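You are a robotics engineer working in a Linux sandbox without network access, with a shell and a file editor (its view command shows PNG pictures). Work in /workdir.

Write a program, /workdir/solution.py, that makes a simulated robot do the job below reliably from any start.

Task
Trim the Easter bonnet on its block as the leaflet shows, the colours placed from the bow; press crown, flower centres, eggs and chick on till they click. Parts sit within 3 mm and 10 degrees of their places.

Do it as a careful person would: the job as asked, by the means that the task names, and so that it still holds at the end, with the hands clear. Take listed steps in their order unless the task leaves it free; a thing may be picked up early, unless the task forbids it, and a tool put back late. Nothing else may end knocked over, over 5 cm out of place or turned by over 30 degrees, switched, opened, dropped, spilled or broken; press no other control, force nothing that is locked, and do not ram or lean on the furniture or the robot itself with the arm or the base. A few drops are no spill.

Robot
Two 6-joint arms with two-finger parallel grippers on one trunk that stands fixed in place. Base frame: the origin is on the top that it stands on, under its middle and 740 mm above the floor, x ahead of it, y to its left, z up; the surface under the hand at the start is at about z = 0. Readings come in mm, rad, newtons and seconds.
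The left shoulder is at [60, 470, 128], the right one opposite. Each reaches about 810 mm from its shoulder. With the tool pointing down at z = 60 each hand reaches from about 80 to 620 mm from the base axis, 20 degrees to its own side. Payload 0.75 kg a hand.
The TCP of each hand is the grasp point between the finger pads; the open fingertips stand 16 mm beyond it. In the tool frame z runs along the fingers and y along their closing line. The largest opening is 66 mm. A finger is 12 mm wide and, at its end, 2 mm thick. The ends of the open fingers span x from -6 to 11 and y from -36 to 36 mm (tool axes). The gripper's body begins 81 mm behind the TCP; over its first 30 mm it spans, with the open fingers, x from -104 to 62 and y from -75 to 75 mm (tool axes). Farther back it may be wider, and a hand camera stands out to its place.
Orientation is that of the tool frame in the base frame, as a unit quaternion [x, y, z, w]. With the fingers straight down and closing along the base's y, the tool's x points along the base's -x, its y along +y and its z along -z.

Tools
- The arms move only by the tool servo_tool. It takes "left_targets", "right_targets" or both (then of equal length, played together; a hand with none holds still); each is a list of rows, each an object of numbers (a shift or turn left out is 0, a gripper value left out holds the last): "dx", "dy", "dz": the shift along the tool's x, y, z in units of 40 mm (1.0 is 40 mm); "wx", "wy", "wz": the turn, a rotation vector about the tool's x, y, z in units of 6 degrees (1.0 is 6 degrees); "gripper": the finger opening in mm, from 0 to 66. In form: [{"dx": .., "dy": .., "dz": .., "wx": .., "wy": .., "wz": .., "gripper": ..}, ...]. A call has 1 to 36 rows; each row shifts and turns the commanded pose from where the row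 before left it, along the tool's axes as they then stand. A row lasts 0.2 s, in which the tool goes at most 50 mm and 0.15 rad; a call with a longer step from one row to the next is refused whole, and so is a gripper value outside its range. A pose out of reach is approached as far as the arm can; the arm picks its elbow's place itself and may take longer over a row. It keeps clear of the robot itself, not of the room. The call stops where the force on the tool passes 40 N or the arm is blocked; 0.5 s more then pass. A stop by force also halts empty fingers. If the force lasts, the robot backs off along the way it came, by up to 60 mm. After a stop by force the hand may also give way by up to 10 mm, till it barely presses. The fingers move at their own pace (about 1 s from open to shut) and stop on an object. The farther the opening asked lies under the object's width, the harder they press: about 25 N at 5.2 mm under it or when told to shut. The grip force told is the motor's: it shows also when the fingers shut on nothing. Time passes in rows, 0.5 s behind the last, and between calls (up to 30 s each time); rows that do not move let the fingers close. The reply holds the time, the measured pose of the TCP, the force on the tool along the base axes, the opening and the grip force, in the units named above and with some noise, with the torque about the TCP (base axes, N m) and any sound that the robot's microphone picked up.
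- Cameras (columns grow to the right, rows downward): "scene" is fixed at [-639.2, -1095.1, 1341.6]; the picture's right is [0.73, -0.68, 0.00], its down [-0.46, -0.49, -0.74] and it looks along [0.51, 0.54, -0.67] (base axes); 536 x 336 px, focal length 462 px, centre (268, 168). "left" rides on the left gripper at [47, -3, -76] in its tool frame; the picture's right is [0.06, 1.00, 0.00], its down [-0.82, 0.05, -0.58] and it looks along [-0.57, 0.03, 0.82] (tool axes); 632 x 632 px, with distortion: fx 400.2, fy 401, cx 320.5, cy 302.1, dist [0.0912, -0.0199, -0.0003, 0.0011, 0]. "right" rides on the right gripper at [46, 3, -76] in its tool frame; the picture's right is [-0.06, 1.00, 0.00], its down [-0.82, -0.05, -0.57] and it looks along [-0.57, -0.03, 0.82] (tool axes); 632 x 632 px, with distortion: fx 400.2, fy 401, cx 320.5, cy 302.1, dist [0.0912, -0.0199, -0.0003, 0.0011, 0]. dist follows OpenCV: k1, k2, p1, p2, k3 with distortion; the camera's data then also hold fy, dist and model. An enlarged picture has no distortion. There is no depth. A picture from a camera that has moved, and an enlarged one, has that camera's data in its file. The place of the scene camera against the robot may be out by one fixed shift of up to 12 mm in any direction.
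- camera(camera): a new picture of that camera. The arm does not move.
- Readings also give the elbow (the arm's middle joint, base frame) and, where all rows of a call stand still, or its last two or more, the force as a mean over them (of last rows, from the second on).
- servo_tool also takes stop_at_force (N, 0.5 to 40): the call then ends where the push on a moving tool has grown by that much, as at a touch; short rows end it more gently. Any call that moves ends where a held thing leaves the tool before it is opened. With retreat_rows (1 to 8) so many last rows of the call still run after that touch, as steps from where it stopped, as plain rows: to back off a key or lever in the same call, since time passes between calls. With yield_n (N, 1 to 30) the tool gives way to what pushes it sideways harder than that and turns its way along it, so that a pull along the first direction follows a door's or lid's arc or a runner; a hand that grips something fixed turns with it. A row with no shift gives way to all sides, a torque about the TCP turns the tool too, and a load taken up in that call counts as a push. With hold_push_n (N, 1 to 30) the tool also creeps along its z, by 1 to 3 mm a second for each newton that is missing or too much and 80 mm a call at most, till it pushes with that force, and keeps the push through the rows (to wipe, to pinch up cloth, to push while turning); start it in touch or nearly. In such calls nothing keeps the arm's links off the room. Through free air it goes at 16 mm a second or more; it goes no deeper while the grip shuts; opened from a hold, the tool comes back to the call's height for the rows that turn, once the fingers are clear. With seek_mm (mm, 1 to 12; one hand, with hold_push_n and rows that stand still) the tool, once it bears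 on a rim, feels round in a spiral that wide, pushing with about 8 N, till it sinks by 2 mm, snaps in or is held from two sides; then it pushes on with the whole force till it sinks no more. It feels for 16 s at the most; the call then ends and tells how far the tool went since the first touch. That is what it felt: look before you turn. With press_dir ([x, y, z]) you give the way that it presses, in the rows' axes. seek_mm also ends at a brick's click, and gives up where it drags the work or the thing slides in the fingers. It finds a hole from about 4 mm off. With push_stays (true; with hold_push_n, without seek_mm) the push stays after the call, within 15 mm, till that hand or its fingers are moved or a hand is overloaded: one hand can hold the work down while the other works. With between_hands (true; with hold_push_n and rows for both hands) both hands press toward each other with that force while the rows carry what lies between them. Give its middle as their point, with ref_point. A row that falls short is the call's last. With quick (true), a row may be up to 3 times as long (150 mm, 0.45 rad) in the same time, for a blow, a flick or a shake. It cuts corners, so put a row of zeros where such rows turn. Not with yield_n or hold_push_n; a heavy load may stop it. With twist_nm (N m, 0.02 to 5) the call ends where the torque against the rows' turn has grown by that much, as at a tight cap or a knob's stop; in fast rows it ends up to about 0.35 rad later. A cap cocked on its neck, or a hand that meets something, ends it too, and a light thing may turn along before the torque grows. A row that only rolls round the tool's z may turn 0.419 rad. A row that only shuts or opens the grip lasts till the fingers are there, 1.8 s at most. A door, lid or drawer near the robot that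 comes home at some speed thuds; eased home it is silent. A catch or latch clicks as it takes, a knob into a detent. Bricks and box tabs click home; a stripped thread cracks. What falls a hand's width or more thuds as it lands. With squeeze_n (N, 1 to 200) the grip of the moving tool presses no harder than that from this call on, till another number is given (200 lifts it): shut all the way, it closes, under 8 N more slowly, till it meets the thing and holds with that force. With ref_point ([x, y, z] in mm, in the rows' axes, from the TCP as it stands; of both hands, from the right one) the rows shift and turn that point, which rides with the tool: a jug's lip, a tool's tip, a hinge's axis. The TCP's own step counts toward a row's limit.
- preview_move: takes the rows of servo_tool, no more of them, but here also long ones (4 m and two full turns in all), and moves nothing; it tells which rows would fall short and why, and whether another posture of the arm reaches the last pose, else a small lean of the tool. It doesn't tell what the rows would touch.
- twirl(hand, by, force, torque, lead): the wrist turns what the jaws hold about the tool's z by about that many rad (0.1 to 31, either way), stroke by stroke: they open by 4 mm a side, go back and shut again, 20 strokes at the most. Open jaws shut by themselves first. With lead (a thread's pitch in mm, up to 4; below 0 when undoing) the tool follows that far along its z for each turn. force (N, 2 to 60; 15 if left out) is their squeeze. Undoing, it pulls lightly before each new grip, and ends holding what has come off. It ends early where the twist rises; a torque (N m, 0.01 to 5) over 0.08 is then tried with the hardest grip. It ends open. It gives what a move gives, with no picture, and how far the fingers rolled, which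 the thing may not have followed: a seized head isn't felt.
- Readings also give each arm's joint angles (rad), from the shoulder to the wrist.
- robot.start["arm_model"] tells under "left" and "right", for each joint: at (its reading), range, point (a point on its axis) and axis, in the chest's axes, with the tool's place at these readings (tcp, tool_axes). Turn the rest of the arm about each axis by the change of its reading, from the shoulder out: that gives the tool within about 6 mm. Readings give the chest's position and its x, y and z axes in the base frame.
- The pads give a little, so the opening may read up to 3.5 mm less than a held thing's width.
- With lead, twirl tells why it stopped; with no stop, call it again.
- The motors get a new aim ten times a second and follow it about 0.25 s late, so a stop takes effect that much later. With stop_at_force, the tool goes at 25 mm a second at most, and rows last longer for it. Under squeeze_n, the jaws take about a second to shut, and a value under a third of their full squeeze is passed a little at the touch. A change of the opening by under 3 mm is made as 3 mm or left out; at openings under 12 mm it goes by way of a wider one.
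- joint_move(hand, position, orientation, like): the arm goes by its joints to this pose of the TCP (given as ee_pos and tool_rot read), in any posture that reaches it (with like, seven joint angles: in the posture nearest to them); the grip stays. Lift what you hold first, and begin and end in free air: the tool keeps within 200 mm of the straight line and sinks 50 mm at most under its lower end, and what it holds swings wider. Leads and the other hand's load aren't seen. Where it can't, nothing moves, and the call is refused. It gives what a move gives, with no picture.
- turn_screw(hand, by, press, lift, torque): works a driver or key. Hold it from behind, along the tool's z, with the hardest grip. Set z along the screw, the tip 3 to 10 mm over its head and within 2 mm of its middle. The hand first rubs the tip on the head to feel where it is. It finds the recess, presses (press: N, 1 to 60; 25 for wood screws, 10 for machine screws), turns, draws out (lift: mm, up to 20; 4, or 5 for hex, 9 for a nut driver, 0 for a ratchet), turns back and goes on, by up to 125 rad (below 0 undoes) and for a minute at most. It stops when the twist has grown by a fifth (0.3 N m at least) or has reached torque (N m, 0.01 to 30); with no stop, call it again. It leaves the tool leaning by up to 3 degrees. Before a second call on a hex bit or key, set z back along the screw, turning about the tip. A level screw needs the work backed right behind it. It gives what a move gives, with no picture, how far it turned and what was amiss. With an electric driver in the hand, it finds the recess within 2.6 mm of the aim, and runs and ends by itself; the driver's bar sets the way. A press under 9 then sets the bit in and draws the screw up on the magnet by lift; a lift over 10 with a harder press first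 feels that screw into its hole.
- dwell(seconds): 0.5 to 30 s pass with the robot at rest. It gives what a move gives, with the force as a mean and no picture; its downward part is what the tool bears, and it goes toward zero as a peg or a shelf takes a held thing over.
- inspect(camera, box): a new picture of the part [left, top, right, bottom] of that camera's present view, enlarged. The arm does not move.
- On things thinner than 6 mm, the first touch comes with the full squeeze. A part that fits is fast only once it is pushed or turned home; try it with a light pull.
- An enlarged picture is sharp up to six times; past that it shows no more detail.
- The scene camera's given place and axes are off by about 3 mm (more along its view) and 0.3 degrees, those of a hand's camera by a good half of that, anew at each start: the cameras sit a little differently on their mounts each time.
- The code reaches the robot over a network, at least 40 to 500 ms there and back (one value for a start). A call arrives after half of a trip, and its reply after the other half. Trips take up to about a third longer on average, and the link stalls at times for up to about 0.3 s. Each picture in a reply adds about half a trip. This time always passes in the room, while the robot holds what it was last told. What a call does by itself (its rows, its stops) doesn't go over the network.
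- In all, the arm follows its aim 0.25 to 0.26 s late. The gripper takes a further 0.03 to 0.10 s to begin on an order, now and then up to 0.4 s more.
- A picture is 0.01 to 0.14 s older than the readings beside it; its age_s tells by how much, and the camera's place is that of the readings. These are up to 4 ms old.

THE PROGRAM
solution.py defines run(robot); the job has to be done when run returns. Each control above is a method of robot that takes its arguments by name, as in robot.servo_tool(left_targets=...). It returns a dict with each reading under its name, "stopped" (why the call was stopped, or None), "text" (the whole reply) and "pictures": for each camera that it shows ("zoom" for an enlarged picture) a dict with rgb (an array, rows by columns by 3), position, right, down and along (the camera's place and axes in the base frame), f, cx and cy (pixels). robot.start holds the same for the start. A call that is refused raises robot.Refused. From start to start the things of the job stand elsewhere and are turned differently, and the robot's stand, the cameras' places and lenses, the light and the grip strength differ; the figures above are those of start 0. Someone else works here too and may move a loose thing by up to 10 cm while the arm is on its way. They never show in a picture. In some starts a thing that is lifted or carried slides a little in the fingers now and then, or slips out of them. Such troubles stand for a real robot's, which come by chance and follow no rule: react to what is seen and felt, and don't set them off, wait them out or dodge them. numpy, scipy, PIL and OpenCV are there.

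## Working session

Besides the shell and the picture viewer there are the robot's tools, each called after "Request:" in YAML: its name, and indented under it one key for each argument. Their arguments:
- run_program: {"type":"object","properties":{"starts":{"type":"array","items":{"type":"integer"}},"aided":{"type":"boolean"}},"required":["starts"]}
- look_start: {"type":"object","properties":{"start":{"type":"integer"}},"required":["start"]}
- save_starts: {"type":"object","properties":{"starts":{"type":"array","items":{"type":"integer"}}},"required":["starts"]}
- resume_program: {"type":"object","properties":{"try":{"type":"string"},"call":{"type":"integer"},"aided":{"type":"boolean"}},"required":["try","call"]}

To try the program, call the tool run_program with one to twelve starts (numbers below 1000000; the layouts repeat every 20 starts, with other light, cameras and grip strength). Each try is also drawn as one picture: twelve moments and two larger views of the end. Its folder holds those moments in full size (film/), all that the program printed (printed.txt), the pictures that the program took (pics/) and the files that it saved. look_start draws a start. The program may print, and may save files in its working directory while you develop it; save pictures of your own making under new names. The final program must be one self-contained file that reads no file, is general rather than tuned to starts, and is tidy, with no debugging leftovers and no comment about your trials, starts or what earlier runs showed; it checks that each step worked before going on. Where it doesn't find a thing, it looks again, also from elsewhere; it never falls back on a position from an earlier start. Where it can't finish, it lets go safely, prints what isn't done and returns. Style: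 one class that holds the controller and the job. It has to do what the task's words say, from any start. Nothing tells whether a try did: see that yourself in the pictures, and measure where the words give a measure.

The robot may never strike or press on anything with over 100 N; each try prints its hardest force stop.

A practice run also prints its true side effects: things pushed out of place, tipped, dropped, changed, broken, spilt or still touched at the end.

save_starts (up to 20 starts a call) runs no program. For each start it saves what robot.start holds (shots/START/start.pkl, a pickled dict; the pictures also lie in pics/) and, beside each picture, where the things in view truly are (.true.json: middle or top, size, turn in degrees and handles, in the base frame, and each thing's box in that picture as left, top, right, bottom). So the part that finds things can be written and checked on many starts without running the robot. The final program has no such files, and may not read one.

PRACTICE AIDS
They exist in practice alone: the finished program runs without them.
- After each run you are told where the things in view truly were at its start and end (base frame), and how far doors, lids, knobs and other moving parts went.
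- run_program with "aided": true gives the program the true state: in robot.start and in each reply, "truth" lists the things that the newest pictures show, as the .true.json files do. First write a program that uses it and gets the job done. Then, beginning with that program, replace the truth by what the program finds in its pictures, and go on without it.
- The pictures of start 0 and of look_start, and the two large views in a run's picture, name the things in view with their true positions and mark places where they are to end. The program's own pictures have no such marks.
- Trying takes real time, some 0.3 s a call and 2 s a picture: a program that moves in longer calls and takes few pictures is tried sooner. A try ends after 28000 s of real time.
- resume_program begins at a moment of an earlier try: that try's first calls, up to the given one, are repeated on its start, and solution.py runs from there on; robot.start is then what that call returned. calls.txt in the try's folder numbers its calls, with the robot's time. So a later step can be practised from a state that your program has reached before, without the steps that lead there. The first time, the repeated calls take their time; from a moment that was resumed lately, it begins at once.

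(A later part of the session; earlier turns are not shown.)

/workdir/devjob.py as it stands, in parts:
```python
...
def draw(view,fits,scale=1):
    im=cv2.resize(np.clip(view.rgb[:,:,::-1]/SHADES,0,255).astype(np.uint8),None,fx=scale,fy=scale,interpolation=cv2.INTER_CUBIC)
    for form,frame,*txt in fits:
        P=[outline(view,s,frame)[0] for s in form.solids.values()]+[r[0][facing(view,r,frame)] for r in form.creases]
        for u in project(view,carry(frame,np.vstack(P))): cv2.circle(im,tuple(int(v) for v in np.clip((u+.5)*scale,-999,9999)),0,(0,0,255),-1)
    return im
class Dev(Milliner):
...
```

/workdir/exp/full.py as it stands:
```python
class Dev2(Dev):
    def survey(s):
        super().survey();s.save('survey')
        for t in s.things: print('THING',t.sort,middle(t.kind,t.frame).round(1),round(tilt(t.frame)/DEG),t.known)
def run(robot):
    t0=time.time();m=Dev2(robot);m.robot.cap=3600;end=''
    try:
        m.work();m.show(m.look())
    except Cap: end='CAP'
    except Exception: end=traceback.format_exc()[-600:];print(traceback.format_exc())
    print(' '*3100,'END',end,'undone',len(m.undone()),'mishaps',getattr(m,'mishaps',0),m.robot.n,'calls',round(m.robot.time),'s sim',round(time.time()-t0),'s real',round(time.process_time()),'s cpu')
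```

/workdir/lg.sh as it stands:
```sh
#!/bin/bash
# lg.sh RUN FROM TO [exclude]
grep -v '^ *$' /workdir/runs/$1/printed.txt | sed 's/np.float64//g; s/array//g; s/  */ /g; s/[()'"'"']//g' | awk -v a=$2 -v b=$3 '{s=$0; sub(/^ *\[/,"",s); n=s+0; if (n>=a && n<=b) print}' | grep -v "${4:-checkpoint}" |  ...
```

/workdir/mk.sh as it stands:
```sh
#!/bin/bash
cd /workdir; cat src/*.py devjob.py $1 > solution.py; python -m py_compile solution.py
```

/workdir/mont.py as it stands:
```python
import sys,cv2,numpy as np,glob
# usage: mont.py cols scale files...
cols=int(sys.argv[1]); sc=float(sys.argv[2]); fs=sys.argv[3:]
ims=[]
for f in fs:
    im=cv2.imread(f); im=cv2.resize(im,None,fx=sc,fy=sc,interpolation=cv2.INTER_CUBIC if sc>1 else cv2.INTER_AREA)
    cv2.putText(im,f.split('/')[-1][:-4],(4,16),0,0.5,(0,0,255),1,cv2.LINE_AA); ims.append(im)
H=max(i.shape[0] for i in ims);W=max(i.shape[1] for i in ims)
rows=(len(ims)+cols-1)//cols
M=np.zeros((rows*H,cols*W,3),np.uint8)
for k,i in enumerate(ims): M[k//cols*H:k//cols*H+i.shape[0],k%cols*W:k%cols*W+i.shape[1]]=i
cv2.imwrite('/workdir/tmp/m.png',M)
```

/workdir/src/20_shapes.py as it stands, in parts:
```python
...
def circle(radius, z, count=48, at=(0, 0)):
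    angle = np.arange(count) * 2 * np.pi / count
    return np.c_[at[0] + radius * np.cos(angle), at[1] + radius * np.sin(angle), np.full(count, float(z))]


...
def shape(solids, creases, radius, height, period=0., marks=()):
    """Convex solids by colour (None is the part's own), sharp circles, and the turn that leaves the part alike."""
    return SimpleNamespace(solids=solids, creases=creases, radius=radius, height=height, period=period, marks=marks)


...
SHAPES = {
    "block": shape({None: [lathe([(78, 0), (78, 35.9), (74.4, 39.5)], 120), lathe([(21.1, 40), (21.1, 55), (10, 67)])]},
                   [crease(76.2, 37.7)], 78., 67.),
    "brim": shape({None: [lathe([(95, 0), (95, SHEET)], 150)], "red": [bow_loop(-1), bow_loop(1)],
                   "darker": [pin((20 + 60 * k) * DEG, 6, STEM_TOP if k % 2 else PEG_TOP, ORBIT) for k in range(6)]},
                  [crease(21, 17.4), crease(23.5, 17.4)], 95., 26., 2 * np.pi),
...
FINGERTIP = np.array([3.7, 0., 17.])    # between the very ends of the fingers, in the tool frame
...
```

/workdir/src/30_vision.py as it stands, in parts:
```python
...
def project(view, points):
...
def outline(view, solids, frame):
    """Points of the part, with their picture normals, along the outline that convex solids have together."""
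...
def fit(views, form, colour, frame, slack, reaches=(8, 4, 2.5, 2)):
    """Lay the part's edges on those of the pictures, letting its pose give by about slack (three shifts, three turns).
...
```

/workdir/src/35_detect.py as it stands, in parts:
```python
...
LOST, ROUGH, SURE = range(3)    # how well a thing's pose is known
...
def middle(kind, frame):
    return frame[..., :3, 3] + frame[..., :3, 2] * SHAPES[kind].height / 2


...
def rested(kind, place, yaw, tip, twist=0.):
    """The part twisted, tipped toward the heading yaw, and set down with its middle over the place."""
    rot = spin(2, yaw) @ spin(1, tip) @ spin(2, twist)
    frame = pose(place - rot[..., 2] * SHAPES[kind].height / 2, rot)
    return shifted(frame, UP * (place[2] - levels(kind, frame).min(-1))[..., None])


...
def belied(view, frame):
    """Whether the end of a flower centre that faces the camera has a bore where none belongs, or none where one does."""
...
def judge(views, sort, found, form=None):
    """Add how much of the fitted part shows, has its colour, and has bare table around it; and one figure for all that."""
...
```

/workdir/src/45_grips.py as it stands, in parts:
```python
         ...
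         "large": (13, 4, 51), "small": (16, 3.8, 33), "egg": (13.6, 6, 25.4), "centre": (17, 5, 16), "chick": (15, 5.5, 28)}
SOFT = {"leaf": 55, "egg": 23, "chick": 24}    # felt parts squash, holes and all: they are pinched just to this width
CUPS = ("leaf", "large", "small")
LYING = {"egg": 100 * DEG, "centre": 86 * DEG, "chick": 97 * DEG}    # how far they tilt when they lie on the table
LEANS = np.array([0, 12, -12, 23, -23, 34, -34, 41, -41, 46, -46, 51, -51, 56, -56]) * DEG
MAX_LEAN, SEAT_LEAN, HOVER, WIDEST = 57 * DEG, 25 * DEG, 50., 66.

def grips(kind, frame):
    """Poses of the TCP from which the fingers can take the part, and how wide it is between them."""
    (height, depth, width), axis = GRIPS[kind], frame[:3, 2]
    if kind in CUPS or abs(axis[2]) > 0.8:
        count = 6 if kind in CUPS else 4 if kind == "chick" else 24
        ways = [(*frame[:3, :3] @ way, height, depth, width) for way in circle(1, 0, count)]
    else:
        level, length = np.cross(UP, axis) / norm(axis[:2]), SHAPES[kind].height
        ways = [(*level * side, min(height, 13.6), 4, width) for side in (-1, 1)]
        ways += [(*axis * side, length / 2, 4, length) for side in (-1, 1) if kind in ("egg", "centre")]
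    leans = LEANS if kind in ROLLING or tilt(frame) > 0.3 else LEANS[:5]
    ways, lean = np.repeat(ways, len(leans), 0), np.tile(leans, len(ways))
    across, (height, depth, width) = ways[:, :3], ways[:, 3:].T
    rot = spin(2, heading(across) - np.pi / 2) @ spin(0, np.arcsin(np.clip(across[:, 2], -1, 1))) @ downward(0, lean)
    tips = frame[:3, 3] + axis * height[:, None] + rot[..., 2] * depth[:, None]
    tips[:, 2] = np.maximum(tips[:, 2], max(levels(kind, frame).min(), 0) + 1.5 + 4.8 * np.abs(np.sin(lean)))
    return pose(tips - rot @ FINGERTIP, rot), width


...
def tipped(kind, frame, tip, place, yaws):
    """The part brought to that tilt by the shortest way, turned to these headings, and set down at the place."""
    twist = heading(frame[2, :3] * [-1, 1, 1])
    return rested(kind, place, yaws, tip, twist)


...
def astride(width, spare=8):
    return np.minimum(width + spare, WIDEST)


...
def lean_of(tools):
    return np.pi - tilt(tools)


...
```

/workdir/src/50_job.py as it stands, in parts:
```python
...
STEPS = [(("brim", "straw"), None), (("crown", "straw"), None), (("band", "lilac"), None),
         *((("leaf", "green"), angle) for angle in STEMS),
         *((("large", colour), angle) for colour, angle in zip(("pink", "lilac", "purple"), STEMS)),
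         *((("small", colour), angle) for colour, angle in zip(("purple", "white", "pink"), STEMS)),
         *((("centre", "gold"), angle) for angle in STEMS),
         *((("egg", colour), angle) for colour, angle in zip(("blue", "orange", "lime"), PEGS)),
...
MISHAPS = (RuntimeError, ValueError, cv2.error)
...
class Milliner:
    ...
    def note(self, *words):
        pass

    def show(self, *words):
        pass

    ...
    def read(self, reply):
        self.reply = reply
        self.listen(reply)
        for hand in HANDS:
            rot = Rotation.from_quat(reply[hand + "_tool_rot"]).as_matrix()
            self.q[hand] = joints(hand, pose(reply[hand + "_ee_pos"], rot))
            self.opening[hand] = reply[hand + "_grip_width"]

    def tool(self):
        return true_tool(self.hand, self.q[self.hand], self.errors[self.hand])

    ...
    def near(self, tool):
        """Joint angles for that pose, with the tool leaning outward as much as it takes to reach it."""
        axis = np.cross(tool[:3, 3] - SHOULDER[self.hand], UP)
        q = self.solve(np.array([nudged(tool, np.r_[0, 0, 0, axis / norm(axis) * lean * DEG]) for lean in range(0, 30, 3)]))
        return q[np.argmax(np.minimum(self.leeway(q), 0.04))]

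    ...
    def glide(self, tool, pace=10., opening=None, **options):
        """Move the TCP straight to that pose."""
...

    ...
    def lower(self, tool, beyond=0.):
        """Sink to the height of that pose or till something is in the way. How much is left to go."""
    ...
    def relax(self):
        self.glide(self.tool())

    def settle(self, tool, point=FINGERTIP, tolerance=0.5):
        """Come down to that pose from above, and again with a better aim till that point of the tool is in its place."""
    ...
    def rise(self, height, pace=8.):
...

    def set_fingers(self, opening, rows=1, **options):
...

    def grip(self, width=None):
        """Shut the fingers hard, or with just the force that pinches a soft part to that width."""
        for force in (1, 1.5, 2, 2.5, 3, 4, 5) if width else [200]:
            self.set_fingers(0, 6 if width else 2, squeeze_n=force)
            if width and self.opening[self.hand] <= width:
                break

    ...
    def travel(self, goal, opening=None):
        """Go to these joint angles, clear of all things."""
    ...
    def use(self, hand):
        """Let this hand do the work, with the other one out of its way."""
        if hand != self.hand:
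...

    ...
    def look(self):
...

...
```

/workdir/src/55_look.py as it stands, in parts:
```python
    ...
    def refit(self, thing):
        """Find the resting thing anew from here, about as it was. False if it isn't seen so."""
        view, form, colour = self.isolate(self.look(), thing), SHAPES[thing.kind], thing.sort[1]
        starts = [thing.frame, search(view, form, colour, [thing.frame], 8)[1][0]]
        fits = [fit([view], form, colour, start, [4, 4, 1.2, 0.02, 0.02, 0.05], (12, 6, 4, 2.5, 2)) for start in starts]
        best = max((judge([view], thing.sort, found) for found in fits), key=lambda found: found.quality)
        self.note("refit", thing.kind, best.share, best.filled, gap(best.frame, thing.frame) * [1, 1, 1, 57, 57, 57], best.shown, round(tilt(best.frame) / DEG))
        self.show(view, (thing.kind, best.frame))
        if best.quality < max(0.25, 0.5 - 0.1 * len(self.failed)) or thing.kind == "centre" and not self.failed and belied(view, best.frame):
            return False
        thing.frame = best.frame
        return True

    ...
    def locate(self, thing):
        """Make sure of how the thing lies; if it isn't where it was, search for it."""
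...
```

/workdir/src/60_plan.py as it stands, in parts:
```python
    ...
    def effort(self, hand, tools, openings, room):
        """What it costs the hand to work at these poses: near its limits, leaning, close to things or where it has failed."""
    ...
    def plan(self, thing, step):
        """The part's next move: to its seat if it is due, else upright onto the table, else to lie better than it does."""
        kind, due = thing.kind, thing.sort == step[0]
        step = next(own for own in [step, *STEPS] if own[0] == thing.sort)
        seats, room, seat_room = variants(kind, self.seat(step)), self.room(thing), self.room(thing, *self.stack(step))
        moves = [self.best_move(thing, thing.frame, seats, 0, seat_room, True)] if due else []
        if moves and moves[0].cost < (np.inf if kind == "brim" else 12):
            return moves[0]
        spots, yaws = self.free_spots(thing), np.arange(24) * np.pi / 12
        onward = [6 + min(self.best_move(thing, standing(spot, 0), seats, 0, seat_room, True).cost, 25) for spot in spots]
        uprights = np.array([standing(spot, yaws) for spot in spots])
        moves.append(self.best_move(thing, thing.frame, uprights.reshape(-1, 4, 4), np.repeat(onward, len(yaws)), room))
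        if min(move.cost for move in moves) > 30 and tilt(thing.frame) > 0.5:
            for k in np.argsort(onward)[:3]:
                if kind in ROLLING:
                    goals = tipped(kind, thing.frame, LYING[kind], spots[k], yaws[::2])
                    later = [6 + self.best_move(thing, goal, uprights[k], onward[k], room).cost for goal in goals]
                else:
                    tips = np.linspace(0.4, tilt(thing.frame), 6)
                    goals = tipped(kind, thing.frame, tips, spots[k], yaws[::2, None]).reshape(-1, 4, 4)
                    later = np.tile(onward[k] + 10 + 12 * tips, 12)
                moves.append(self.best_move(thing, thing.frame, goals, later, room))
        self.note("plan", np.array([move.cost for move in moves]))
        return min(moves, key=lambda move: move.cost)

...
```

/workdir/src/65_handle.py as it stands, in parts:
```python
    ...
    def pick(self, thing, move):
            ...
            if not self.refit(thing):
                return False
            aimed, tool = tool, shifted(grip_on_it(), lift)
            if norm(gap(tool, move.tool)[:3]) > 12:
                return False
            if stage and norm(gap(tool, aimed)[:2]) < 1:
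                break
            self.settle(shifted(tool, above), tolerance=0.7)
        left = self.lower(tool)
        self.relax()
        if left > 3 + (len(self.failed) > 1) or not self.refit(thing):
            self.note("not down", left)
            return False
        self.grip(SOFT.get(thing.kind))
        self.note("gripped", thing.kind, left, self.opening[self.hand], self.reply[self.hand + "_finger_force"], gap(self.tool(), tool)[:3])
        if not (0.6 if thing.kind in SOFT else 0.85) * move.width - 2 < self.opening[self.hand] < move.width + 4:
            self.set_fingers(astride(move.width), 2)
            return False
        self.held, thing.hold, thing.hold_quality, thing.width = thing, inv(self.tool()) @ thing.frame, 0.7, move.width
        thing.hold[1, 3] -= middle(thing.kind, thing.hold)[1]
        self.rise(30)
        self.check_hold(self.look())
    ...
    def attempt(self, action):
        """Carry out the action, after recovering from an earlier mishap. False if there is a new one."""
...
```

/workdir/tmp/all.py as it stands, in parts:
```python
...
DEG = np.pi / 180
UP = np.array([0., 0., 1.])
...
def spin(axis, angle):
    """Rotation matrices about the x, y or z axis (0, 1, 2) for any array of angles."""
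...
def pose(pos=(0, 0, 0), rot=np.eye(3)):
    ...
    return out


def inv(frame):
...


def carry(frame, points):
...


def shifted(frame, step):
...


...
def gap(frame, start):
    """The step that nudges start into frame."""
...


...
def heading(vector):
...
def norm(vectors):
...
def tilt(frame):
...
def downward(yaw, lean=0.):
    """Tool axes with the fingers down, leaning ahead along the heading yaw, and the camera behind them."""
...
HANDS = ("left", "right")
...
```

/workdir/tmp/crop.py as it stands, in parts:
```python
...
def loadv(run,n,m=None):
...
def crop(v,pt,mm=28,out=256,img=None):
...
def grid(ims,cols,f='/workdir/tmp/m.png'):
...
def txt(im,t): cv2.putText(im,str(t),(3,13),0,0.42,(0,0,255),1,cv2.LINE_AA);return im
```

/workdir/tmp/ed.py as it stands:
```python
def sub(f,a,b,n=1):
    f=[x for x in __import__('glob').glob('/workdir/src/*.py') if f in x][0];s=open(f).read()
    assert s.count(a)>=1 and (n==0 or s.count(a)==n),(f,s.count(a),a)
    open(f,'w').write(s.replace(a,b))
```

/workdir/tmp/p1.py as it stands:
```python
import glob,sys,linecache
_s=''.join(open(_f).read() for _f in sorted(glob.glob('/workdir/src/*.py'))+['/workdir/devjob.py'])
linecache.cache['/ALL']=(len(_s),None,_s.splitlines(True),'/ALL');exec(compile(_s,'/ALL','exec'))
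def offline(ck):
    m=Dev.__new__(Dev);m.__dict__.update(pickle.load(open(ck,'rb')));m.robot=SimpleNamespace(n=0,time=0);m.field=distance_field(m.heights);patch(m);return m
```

```bash
cd /workdir && ls runs/055_start1/ck* runs/055_start6/ck*; cat > exp/g2.py <<'EOF'
def trial(m,t,notch,lean,z,force,top=False):
    m.locate(t)
    if tilt(t.frame)<2.6: m.note('not upside down',tilt(t.frame)/DEG);return
    form=SHAPES[t.kind];width=(2*form.radius if not top else {'large':30,'leaf':41}[t.kind])
    def tools():
        c=middle(t.kind,t.frame);h=heading(t.frame[:3,0])+np.arange(6)*np.pi/3+notch*np.pi/6
        rot=spin(2,h-np.pi/2)@downward(0,lean*DEG)
        low=np.array([(4.8 if lean>0 else -4.8)*(lean!=0),0,0])
        return pose(np.r_[c[:2],max(z,0)]-rot@(FINGERTIP+low*np.sign((rot[0]@low)[2]*-1 or 1)),rot)
    room=m.room(t);costs=[m.effort(h,shifted(tools(),UP*2),astride(width),room)+(h!=m.hand)*2 for h in HANDS]
    s,k=np.unravel_index(np.argmin(costs),np.shape(costs))
    if np.min(costs)==np.inf: m.note('no grip');return
    m.use(HANDS[s]);m.travel(m.near(shifted(tools()[k],UP*HOVER)),astride(width))
    for _ in range(2):
        m.refit(t);m.settle(shifted(tools()[k],UP*(form.height+5-max(z,0))),tolerance=0.7)
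    m.refit(t)
    left=m.lower(tools()[k],4 if z<=0 else 0);
    if z>=0: m.relax()
    a=m.tool();m.set_fingers(0,8,squeeze_n=force);o=m.opening[m.hand];up=gap(m.tool(),a)[:3];m.show(m.look())
    m.rise(25);o2=m.opening[m.hand];v=m.look();m.show(v);
    tr=min([x for x in m.robot.truth if t.kind in x['name']],key=lambda x:norm(np.array(x['centre'])[:2]-t.frame[:2,3]))
    m.note('TRIAL',t.kind,dict(notch=notch,lean=lean,z=z,force=force,top=top),'left',left,'open',o,o2,'moved',up,'truth',tr['centre'],tr.get('tilt'))
    if o2>10: m.glide(shifted(a,UP*2),5)
    m.set_fingers(66,3,squeeze_n=200);m.rise(45);t.known=ROUGH
def run(robot):
    s=os.getcwd().split('start')[-1];print(os.getcwd())
    ck=glob.glob('/workdir/runs/055_start*/ck_*');t0=robot.start['time_s']
    m=Dev(robot,[c for c in ck if ('start1/' in c)==(t0<380)][0]);m.robot.cap=t0+800
    ts=[t for t in m.things if t.kind in CUPS and tilt(t.frame)>2.5]
    try:
        for args in TRIALS:
            for t in ts:
                try: trial(m,t,*args)
                except MISHAPS as e: m.note('MISHAP',e);m.rise(40)
    except Cap: pass
    print(' '*3100)
TRIALS=[(1,0,0,200),(0,0,0,200),(1,0,1.5,200),(1,35,0,200),(0,0,9,5,True)]
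EOF
./mk.sh exp/g2.py
```

```text
runs/055_start1/ck_127.pkl
runs/055_start6/ck_138.pkl
```

```bash
cd /workdir && sed -i "s/^    def tools():/    if top: z=form.height-3.5\n    def tools():/" exp/g2.py && ./mk.sh exp/g2.py
```

```text
(no output)
```

Request:
resume_program:
  try: "055_start1"
  call: 127
  aided: true

```text
start 1: the program ran to its end; ended at 938 s after 263 calls; force stops 1, the hardest at 40 N; side effects: none; picture: runs/056_start1/film.png
truly, at the start (base frame, mm): wooden hat block middle [333.0, 22.0, 34.0], turned -109.0 degrees; bonnet brim middle [273.0, 273.0, 13.0], turned 158.0 degrees; lilac hatband middle [484.0, 201.0, 7.0], turned 101.0 degrees; yarn nest middle [496.0, 314.0, 7.0], turned 171.0 degrees; felt leaf ring middle [232.0, -133.0, 6.0], turned -94.0 degrees; large pink flower middle [404.0, -320.0, 9.0], turned -6.0 degrees; small purple flower middle [444.0, -392.0, 9.0], turned 35.0 degrees; felt leaf ring middle [215.0, -341.0, 6.0], turned -99.0 degrees; large lilac flower middle [292.0, -342.0, 9.0], turned 165.0 degrees; small white flower middle [154.0, -62.0, 9.0], turned -121.0 degrees; felt leaf ring middle [141.0, -223.0, 6.0], turned 149.0 degrees; large purple flower middle [307.0, -158.0, 9.0], turned -5.0 degrees; small pink flower middle [283.0, -244.0, 9.0], turned -179.0 degrees; bonnet crown middle [480.0, 63.0, 26.0], turned -98.0 degrees; felt chick middle [480.0, 393.0, 12.0], turned 7.0 degrees; flower centre middle [419.0, 244.0, 8.0], turned -168.0 degrees
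truly, at the end (base frame, mm): wooden hat block middle [333.0, 22.0, 34.0], turned -109.0 degrees; bonnet brim middle [273.0, 273.0, 13.0], turned 158.0 degrees; lilac hatband middle [484.0, 201.0, 7.0], turned 101.0 degrees; yarn nest middle [496.0, 314.0, 7.0], turned 171.0 degrees; felt leaf ring middle [232.0, -131.0, 6.0], turned -96.0 degrees; large pink flower middle [404.0, -320.0, 9.0], turned -6.0 degrees; small purple flower middle [444.0, -392.0, 9.0], turned 35.0 degrees; felt leaf ring middle [215.0, -341.0, 6.0], turned -99.0 degrees; large lilac flower middle [292.0, -342.0, 9.0], turned 165.0 degrees; small white flower middle [154.0, -62.0, 9.0], turned -121.0 degrees; felt leaf ring middle [182.0, 96.0, 6.0], turned -46.0 degrees; large purple flower middle [410.0, -262.0, 9.0], turned 48.0 degrees; small pink flower middle [283.0, -244.0, 9.0], turned -179.0 degrees; bonnet crown middle [480.0, 63.0, 26.0], turned -98.0 degrees; felt chick middle [480.0, 393.0, 12.0], turned 7.0 degrees; flower centre middle [419.0, 244.0, 8.0], turned -168.0 degrees
```

```bash
cd /workdir && W=230 ./lg.sh 056_start1 0 400 | grep -E "TRIAL|MISHAP|TEXT|no grip|not ups"
```

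```text
[149 398s r] TRIAL large {notch: 1, lean: 0, z: 0, force: 200, top: False} left -0.72 open 46.5 46.5 moved [0.71 0.04 0.23] truth [419.0, -257.0, 33.0] 179
[175 457s l] TRIAL leaf {notch: 1, lean: 0, z: 0, force: 200, top: False} left -1.17 open 23.8 23.8 moved [-0.2 -0.7 -0.12] truth [181.0, 99.0, 30.0] 179
[201 514s r] TRIAL large {notch: 0, lean: 0, z: 0, force: 200, top: False} left -0.09 open 49.7 49.7 moved [0.3 0.2 0.2] truth [416.0, -258.0, 34.0] 179
 [226] TEXT [stopped in row 2 left hand: the force on the tool passed its limit at 40 N the readings are from after the stop; the commanded pose is now the measured one] [stops so far]
[229 576s l] TRIAL leaf {notch: 0, lean: 0, z: 0, force: 200, top: False} left -1.59 open 41.3 26.6 moved [ 0.68 -1.34 4.46] truth [187.0, 96.0, 40.0] 179
[256 631s r] TRIAL large {notch: 1, lean: 0, z: 1.5, force: 200, top: False} left -0.1 open 46.2 46.2 moved [-0.5 -0.04 0.37] truth [414.0, -259.0, 35.0] 180
[283 694s l] TRIAL leaf {notch: 1, lean: 0, z: 1.5, force: 200, top: False} left 0.25 open 23.4 23.4 moved [-0. -0. 0.2] truth [185.0, 98.0, 6.0] 180
[310 757s r] TRIAL large {notch: 1, lean: 35, z: 0, force: 200, top: False} left -0.28 open 45.1 45.1 moved [-1.32 -0.34 -0.04] truth [409.0, -262.0, 33.0] 180
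[339 824s r] TRIAL leaf {notch: 1, lean: 35, z: 0, force: 200, top: False} left -0.21 open 23.4 23.4 moved [ 1.78 -0.83 -0.23] truth [185.0, 97.0, 30.0] 180
 [363] TEXT [stopped in row 3 right hand: the held thing left the tool; the commanded pose is now the measured one] [stops so far]
[363 878s r] MISHAP stopped in row 3 right hand: the held thing left the tool; the commanded pose is now the measured one @ play:1175 < follow:1193 < rise:1239 < trial:2090 < run:2103
 [385] TEXT [stopped in row 5 left hand: the held thing left the tool; the commanded pose is now the measured one] [stops so far]
[388 933s l] TRIAL leaf {notch: 0, lean: 0, z: 8.5, force: 5, top: True} left -0.71 open 26.6 0.0 moved [ 0.46 -1.03 2.96] truth [182.0, 96.0, 6.0] 180
```

```bash
cd /workdir && python mont.py 3 0.55 runs/056_start1/d_{173,175,281,283,308,310}.jpg
```

```text
(no output)
```

View /workdir/tmp/m.png

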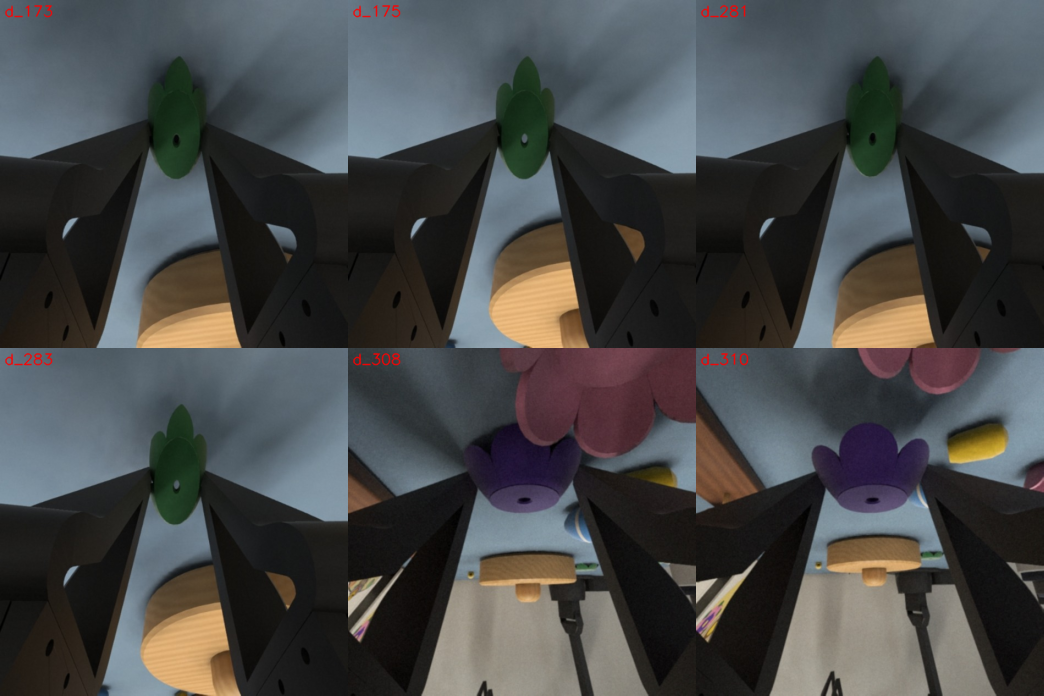

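```bash
cd /workdir && ./lg.sh 056_start1 0 400 | grep -E "refit|inspect" | cut -c1-75 | awk '{printf "%s %s %s %s | ", $4,$5,$6,$7} END {print ""}'; cat > tmp/e.py <<'EOF'
exec(open('/workdir/tmp/ed.py').read())
sub('45_','''SOFT = {"leaf": 55, "egg": 23, "chick": 24}    # felt parts squash, holes and all: they are pinched just to this width
CUPS = ("leaf", "large", "small")
''','''NOTCH_GRIPS = {"leaf": (8, 5, 53), "large": (14, 5, 48), "small": (15, 5, 31)}     # for a cup that lies on its face
SOFT = {"leaf": 0.92, "egg": 0.905, "chick": 0.86}    # felt squashes, holes and all: it is pinched to this share of its width
CUPS = ("leaf", "large", "small")
''')
sub('45_','''def grips(kind, frame):''','''def upturned(kind, frame):
    return kind in CUPS and tilt(frame) > 115 * DEG


def grips(kind, frame):''')
sub('45_','''    if kind in CUPS or abs(axis[2]) > 0.8:
''','''    if upturned(kind, frame):
        ways = [(*frame[:3, :3] @ way, *NOTCH_GRIPS[kind]) for way in circle(1, 0, 12)[1::2]]
    elif kind in CUPS or abs(axis[2]) > 0.8:
''')
sub('45_','''    twist = heading(frame[2, :3] * [-1, 1, 1])
    return rested(kind, place, yaws, tip, twist)''','''    twists = np.arange(6) * np.pi / 3 if upturned(kind, frame) else [heading(frame[2, :3] * [-1, 1, 1])]
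    return np.concatenate([rested(kind, place, yaws, tip, twist) for twist in twists])''')
sub('60_','''                    tips = np.linspace(0.4, tilt(thing.frame), 6)
                    goals = tipped(kind, thing.frame, tips, spots[k], yaws[::2, None]).reshape(-1, 4, 4)
                    later = np.tile(onward[k] + 10 + 12 * tips, 12)
''','''                    tips = np.linspace(0.4, tilt(thing.frame), 6)
                    tips = np.array([80, 90, 100, 112]) * DEG if upturned(kind, thing.frame) else tips
                    goals = tipped(kind, thing.frame, tips, spots[k], yaws[::2, None]).reshape(-1, 4, 4)
                    later = onward[k] + 10 + 12 * tilt(goals) + 60 * np.maximum(tilt(goals) - np.pi / 2, 0) * (kind in CUPS)
''')
sub('65_','''        left = self.lower(tool)
        self.relax()''','''        left = self.lower(tool, 2.5 * upturned(thing.kind, thing.frame))
        self.relax()''')
sub('65_','self.grip(SOFT.get(thing.kind))','self.grip(SOFT.get(thing.kind, 0) * move.width)')
sub('50_','def grip(self, width=None):','def grip(self, width=0.):')
EOF
python tmp/e.py; cat > tmp/t.py <<'EOF'
exec(open('/workdir/tmp/p1.py').read())
for s in (1,6):
  m=offline(glob.glob(f'/workdir/runs/055_start{s}/ck_*')[0])
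  for t in m.things:
   if upturned(t.kind,t.frame):
    t0=time.process_time();mv=m.plan(t,STEPS[0]);print(t.sort,mv.cost,mv.hand,lean_of(mv.tool)/DEG,tilt(mv.goal)/DEG,lean_of(mv.goal@inv(t.frame)@mv.tool)/DEG,time.process_time()-t0)
import resource;print(resource.getrusage(0).ru_maxrss/1e3)
EOF
python tmp/t.py
```

```text
inspect large, purple 0.89 | refit large 0.91 0.99 | refit large 0.82 0.99 | refit large 0.87 0.99 | inspect leaf, green 0.8 | refit leaf 0.83 0.97 | refit leaf 0.68 0.97 | refit leaf 0.7 0.97 | inspect large, purple 0.89 | refit large 0.93 0.99 | refit large 0.86 0.99 | refit large 0.89 0.99 | inspect leaf, green 0.73 | refit leaf 0.83 0.97 | refit leaf 0.72 0.97 | refit leaf 0.71 0.97 | inspect large, purple 0.88 | refit large 0.93 0.99 | refit large 0.84 0.99 | refit large 0.86 0.99 | inspect leaf, green 0.79 | refit leaf 0.84 0.97 | refit leaf 0.71 0.97 | refit leaf 0.7 0.97 | inspect large, purple 0.92 | refit large 0.51 0.98 | refit large 0.55 0.99 | refit large 0.55 0.99 | inspect leaf, green 0.7 | refit leaf 0.52 0.98 | refit leaf 0.39 0.99 | refit leaf 0.39 0.99 | inspect large, purple 0.93 | refit large 0.94 0.99 | refit large 0.88 0.99 | refit large 0.84 0.99 | inspect leaf, green 0.77 | refit leaf 0.84 0.97 | refit leaf 0.67 0.98 | refit leaf 0.66 0.98 | 
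[0 0s r] plan [  inf 42.45 43.13 43.19]
('large', 'purple') 42.44662311720611 right 41.00085184698606 90.0 49.26915057843543 0.912910197
[0 0s r] plan [  inf 42.29 42.39 43.74]
('leaf', 'green') 42.29177874089784 left 51.0000186354444 80.0 49.16994337166522 0.6148936639999998
[0 0s r] plan [  inf 42.94 42.97 43.78]
('large', 'lilac') 42.93577740354917 left 46.19035322341358 90.0 42.065806422906334 0.32097654600000025
[0 0s r] plan [  inf 41.69 43.61 43.48]
('leaf', 'green') 41.690383740614564 right 51.00235272819402 80.0 49.023592026325915 0.3663563299999999
145.172
```

```bash
cd /workdir && cat > tmp/e.py <<'EOF'
exec(open('/workdir/tmp/ed.py').read())
sub('55_','''        if best.quality < max(0.25, 0.5 - 0.1 * len(self.failed)) or thing.kind == "centre" and not self.failed and belied(view, best.frame):
            return False
''','''        least = 0.33 if thing.kind in CUPS and lean_of(view.tool) > 0.45 else 0.5
        if best.quality < max(0.25, least - 0.1 * len(self.failed)):
            return False
        if thing.kind == "centre" and not self.failed and belied(view, best.frame):
            return False
''')
EOF
python tmp/e.py; cat > exp/g3.py <<'EOF'
def run(robot):
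    ck=glob.glob('/workdir/runs/055_start*/ck_*');t0=robot.start['time_s']
    m=Dev(robot,[c for c in ck if ('start1/' in c)==(t0<380)][0]);m.robot.cap=t0+700
    ts=[t for t in m.things if t.kind in CUPS and tilt(t.frame)>2.5]
    try:
        for t in ts:
            m.next_part=lambda step:t
            for _ in range(12):
                if t.known==SURE and tilt(t.frame)<.2 and not m.held: break
                m.attempt(m.advance)
            m.failed=[]
    except Cap: pass
    print(' '*3100)
EOF
./mk.sh exp/g3.py
```

```text
(no output)
```

Request:
resume_program:
  try: "055_start1"
  call: 127
  aided: true

```text
start 1: the program ran to its end; ended at 611 s after 105 calls; force stops 0; side effects: none; picture: runs/057_start1/film.png
truly, at the start (base frame, mm): wooden hat block middle [333.0, 22.0, 34.0], turned -109.0 degrees; bonnet brim middle [273.0, 273.0, 13.0], turned 158.0 degrees; lilac hatband middle [484.0, 201.0, 7.0], turned 101.0 degrees; yarn nest middle [496.0, 314.0, 7.0], turned 171.0 degrees; felt leaf ring middle [232.0, -133.0, 6.0], turned -94.0 degrees; large pink flower middle [404.0, -320.0, 9.0], turned -6.0 degrees; small purple flower middle [444.0, -392.0, 9.0], turned 35.0 degrees; felt leaf ring middle [215.0, -341.0, 6.0], turned -99.0 degrees; large lilac flower middle [292.0, -342.0, 9.0], turned 165.0 degrees; small white flower middle [154.0, -62.0, 9.0], turned -121.0 degrees; felt leaf ring middle [141.0, -223.0, 6.0], turned 149.0 degrees; large purple flower middle [307.0, -158.0, 9.0], turned -5.0 degrees; small pink flower middle [283.0, -244.0, 9.0], turned -179.0 degrees; bonnet crown middle [480.0, 63.0, 26.0], turned -98.0 degrees; felt chick middle [480.0, 393.0, 12.0], turned 7.0 degrees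; flower centre middle [419.0, 244.0, 8.0], turned -168.0 degrees
truly, at the end (base frame, mm): wooden hat block middle [333.0, 22.0, 34.0], turned -109.0 degrees; bonnet brim middle [273.0, 273.0, 13.0], turned 158.0 degrees; lilac hatband middle [484.0, 201.0, 7.0], turned 101.0 degrees; yarn nest middle [496.0, 314.0, 7.0], turned 171.0 degrees; felt leaf ring middle [232.0, -131.0, 6.0], turned -96.0 degrees; large pink flower middle [404.0, -320.0, 9.0], turned -6.0 degrees; small purple flower middle [444.0, -392.0, 9.0], turned 35.0 degrees; felt leaf ring middle [215.0, -341.0, 6.0], turned -99.0 degrees; large lilac flower middle [292.0, -342.0, 9.0], turned 165.0 degrees; small white flower middle [154.0, -62.0, 9.0], turned -121.0 degrees; felt leaf ring middle [391.0, 212.0, 6.0], turned 33.0 degrees; large purple flower middle [400.0, -227.0, 9.0], turned 32.0 degrees; small pink flower middle [283.0, -244.0, 9.0], turned -179.0 degrees; bonnet crown middle [480.0, 63.0, 26.0], turned -98.0 degrees; felt chick middle [480.0, 393.0, 12.0], turned 7.0 degrees; flower centre middle [419.0, 244.0, 8.0], turned -168.0 degrees
```

```bash
cd /workdir && W=170 ./lg.sh 057_start1 0 400 "settled\|route"
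```

```text
[127 0s r] plan [ inf 42.45 43.13 43.19]
[127 0s r] move brim, straw, None large, purple 42.45 right False 41.0 90.0 [ 420.93 -258.81 6.71] 179.6
[129 364s r] refit large 0.54 0.98 [-0.48 2.16 0.24 0.07 0.08 -0.77] 0.94 180
[134 375s r] refit large 0.42 0.99 [ 0.66 -2.75 0.49 0.76 -0.3 0.2 ] 1.0 179
[139 385s r] refit large 0.55 0.98 [-0.07 -0.8 1.12 1.14 0.29 1.02] 1.0 178
[143 390s r] refit large 0.51 0.93 [-0.21 -0.24 -0.67 -0.29 0.25 -0.43] 1.0 178
[144 392s r] gripped large -1.78 44.8 33.0 [-1.33 -0.05 -1.41]
[146 394s r] hold 0.68 0.99 [-0.11 0.16 -0.26 0.89 -0.22 -0.38] 44.8
[146 394s r] plan [ inf 40.42 47.63 41.35]
[149 406s r] hold 0.73 0.98 [ 0.26 -0.08 -0.38 -0.06 0.4 0.13] 44.8
[153 412s r] put 0.32 [ 0.07 -0.59 0.34 0.41 -0.72 0.22]
[161 434s r] inspect large, purple 0.95 0.99 0.93 [ 401.96 -226.3 8.89] 0 0.35
[161 434s r] plan [ inf 42.29 42.39 43.74]
[161 434s r] move brim, straw, None leaf, green 42.29 left False 51.0 80.0 [183.07 97.9 3.97] 179.82
[165 451s l] refit leaf 0.38 0.95 [-0.12 -2.58 -0.16 -0.28 -0.1 0.37] 0.9 180
[168 455s l] refit leaf 0.49 0.96 [ 0.59 3.31 0.45 -2.52 0.82 -0.66] 0.99 177
[173 463s l] refit leaf 0.47 0.95 [ 0.04 -0.24 -0.14 -0.1 0.04 0.21] 0.99 177
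[177 467s l] refit leaf 0.29 0.81 [ 0.14 0.3 -0.68 1.74 -0.84 -0.11] 0.98 179
[177 467s l] not down -1.81
[183 488s l] inspect leaf, green 0.8 0.97 0.78 [183.09 98.25 2.41] 180 -2.14
[183 488s l] plan [ inf 42.36 42.24 43.6 ]
[183 488s l] move brim, straw, None leaf, green 42.24 left False 51.0 80.0 [183.09 98.25 2.41] 179.69
[185 495s l] refit leaf 0.33 0.96 [ 4.41 -4.08 0.27 0.37 0.37 -1.39] 0.9 179
[195 515s l] refit leaf 0.33 0.95 [ 0.38 -0.21 1.21 0.19 0.77 -1.12] 1.0 179
[199 519s l] refit leaf 0.24 0.92 [-3.98 3.6 -1.35 0.35 0.67 1.79] 0.95 178
[199 519s l] not down -1.8
[205 540s l] inspect leaf, green 0.84 0.97 0.81 [182.58 97.89 2.66] 180 -1.81
[205 540s l] plan [ inf 43.67 43.53 44.81]
[205 540s l] move brim, straw, None leaf, green 43.53 left False 41.0 90.0 [182.58 97.89 2.66] 179.84
[208 555s l] refit leaf 0.43 0.98 [-0.5 -0.09 0.49 1.43 -0.33 1.4 ] 0.94 179
[212 562s l] refit leaf 0.29 0.97 [ 0.34 -0.38 0.72 1.61 -0.05 -1.59] 0.99 177
[215 565s l] refit leaf 0.38 0.96 [0.11 0.18 0.16 0.44 0.07 0.03] 0.98 177
[216 568s l] gripped leaf -2.09 45.5 8.7 [ 0.32 1.03 -1.88]
[218 570s l] searched
[218 570s l] hold 0.62 0.96 [-2.28 -0.78 2.76 -0.64 -0.7 -0.15] 45.5
[218 570s l] plan [ inf 40.55 41. 41.57]
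[221 583s l] hold 0.6 0.95 [-0. -0.06 -0.04 -0.11 0.1 0.11] 45.5
[224 588s l] put -1.67 [-0.27 0.14 -1.59 -0.41 -0.71 0. ]
[232 611s l] inspect leaf, green 0.87 0.99 0.86 [391.93 212.81 7.05] 1 0.85
```

```bash
cd /workdir && python - <<'EOF'
import cv2,numpy as np
ims=[]
for n in (173,195,215,139,143,221):
    im=cv2.imread(f'runs/057_start1/d_{n}.jpg');r=(im[...,2]>200)&(im[...,1]<70);y,x=np.nonzero(r);cx,cy=int(x.mean()),int(y.mean());h=150
    im=cv2.copyMakeBorder(im,h,h,h,h,0)[cy:cy+2*h,cx:cx+2*h];im=np.uint8(np.clip((im/255.)**0.7*255,0,255));ims.append(cv2.resize(im,None,fx=1.4,fy=1.4))
cv2.imwrite('tmp/m.png',np.vstack([np.hstack(ims[:3]),np.hstack(ims[3:])]))
EOF
```

```text
<stdin>:4: RuntimeWarning: Mean of empty slice.
numpy/_core/_methods.py:144: RuntimeWarning: invalid value encountered in scalar divide
  ret = ret.dtype.type(ret / rcount)
Traceback (most recent call last):
  File "<stdin>", line 4, in <module>
ValueError: cannot convert float NaN to integer
```

View /workdir/tmp/m.png

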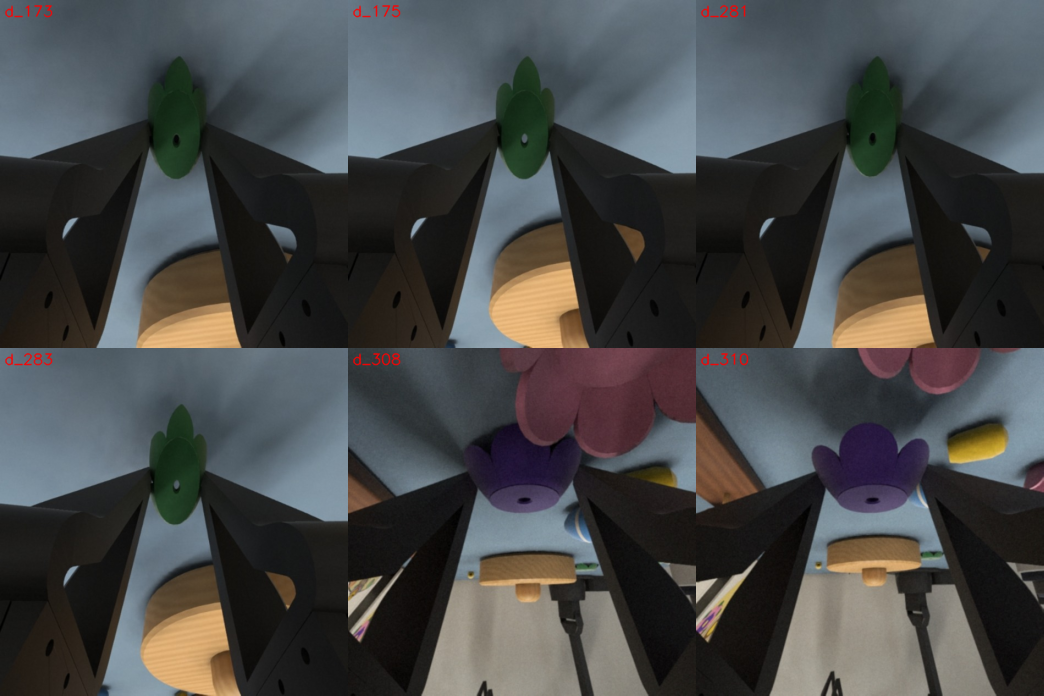

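```bash
cd /workdir && cat > tmp/t.py <<'EOF'
exec(open('/workdir/tmp/crop.py').read())
m=offline(glob.glob('/workdir/runs/055_start1/ck_*')[0]);ims=[]
for n,kind in ((173,'leaf'),(195,'leaf'),(215,'leaf'),(139,'large'),(143,'large'),(183,'leaf')):
    m,v=loadv('057_start1',n,m);t=[t for t in m.things if t.kind==kind and tilt(t.frame)>2][0]
    f=judge([v],t.sort,fit([v],SHAPES[kind],t.sort[1],t.frame,[4,4,1.2,.02,.02,.05],(12,6,4,2.5,2)))
    im=draw(v,[(SHAPES[kind],f.frame)],3);u=project(v,middle(kind,f.frame)[None])[0];r=36*v.focal[0]/norm(f.frame[:3,3]-v.frame[:3,3])*3;s=430/(2*r)
    for x in project(v,carry(f.frame,outline(v,SHAPES[kind].solids[None],f.frame)[0])): cv2.circle(im,tuple(int(a) for a in (x+.5)*3),2,(0,0,255),-1)
    ims.append(txt(np.uint8(255*(cv2.warpAffine(im,np.array([[s,0,215-s*u[0]*3],[0,s,215-s*u[1]*3]]),(430,430),flags=cv2.INTER_AREA)/255)**.7),round(f.share,2)))
grid(ims,3)
EOF
python tmp/t.py
```

```text
(no output)
```

View /workdir/tmp/m.png

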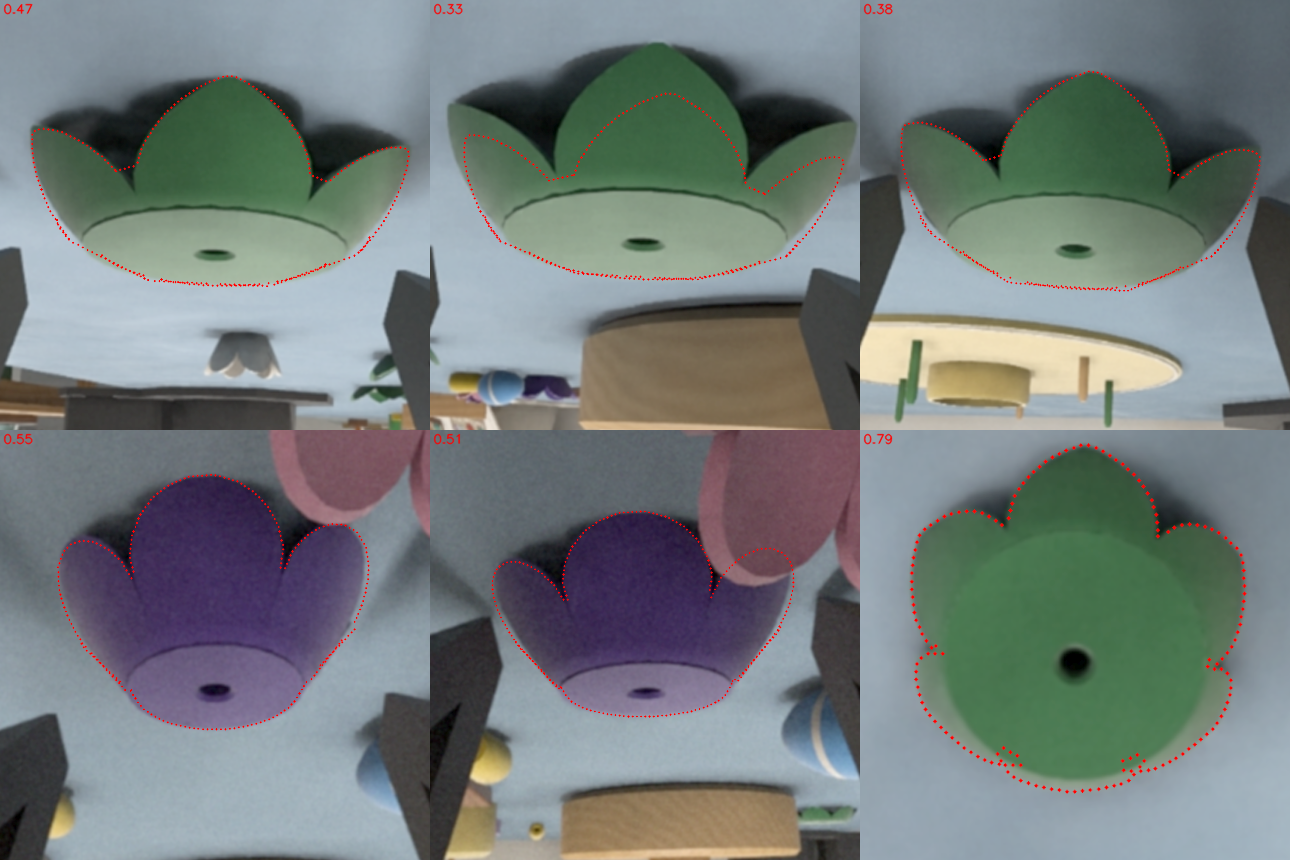

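```bash
cd /workdir && cat tmp/s2.py | head -30; python tmp/s2.py 050_start14 2>&1 | tail -8
```

```text
# offline survey from the pictures of a run
__name__='x';exec(open('/workdir/tmp/lay.py').read())
import json,faulthandler,resource;faulthandler.dump_traceback_later(200,exit=True)
def survey_of(run):
    s=int(run.split('start')[1])%20;r=raw(s)
    def load(f): return dict(json.load(open(f[:-4]+'.json')),rgb=cv2.imread(f)[:,:,::-1].copy())
    F=[f for f in sorted(glob.glob(f'/workdir/runs/{run}/pics/*.png')) if '000_' not in f];P=iter(map(load,F))
    m=Dev(SimpleNamespace(start=r['start'],Refused=KeyError))
    m.follow=lambda *a,**k:None;m.picture=lambda:next(P)
    old=offline(rundir(s)+'/ck_54.pkl');m.q,m.command,m.opening=old.q,old.command,old.opening
    m.survey();return m
t0=time.time();m=survey_of(sys.argv[1]);print(time.time()-t0,resource.getrusage(0).ru_maxrss/1e3,'MB',[t.sort for t in m.things if t.known==LOST])
    self.read(self.robot.joint_move(hand=hand, position=aim[:3, 3].tolist(), like=like.tolist(),
              ~~~~~~~~~~~~~~~~~~~~~^^^^^^^^^^^^^^^^^^^^^^^^^^^^^^^^^^^^^^^^^^^^^^^^^^^^^^^^^^^^^
                                    orientation=Rotation.from_matrix(aim[:3, :3]).as_quat().tolist()))
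                                    ^^^^^^^^^^^^^^^^^^^^^^^^^^^^^^^^^^^^^^^^^^^^^^^^^^^^^^^^^^^^^^^^^
  File "/ALL", line 2037, in call
    r=getattr(s.robot,name)(**kw);s.n+=1;s.time=r.get('time_s',s.time)
      ~~~~~~~^^^^^^^^^^^^^^
AttributeError: 'types.SimpleNamespace' object has no attribute 'joint_move'
```

```bash
cd /workdir && sed -i 's/m.follow=lambda/m.jump=m.follow=lambda/' tmp/s2.py && python tmp/s2.py 050_start14 2>&1 | tail -3; sed -i 's/cap=3600/cap=4300/' exp/full.py; ./mk.sh exp/full.py; cat src/*.py > tmp/all.py; python tmp/lint.py tmp/all.py | head; free -m
```

```text
27.941700220108032 268.444 MB [('egg', 'orange')]
unused globals {'run'}
undefined attrs set() unused {'work', '__init__'}
               total        used        free      shared  buff/cache   available
Mem:            3984         366        3374          13         487        3618
Swap:              0           0           0
```

```bash
cd /workdir && (nohup sh -c 'for i in $(seq 1 120); do echo $(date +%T) $(free -m | awk "/Mem/{print \$3,\$7}") $(ps -eo rss --sort=-rss | sed -n 2,3p); sleep 5; done' > tmp/mem.txt 2>&1 &) ; echo ok
```

```text
ok
```

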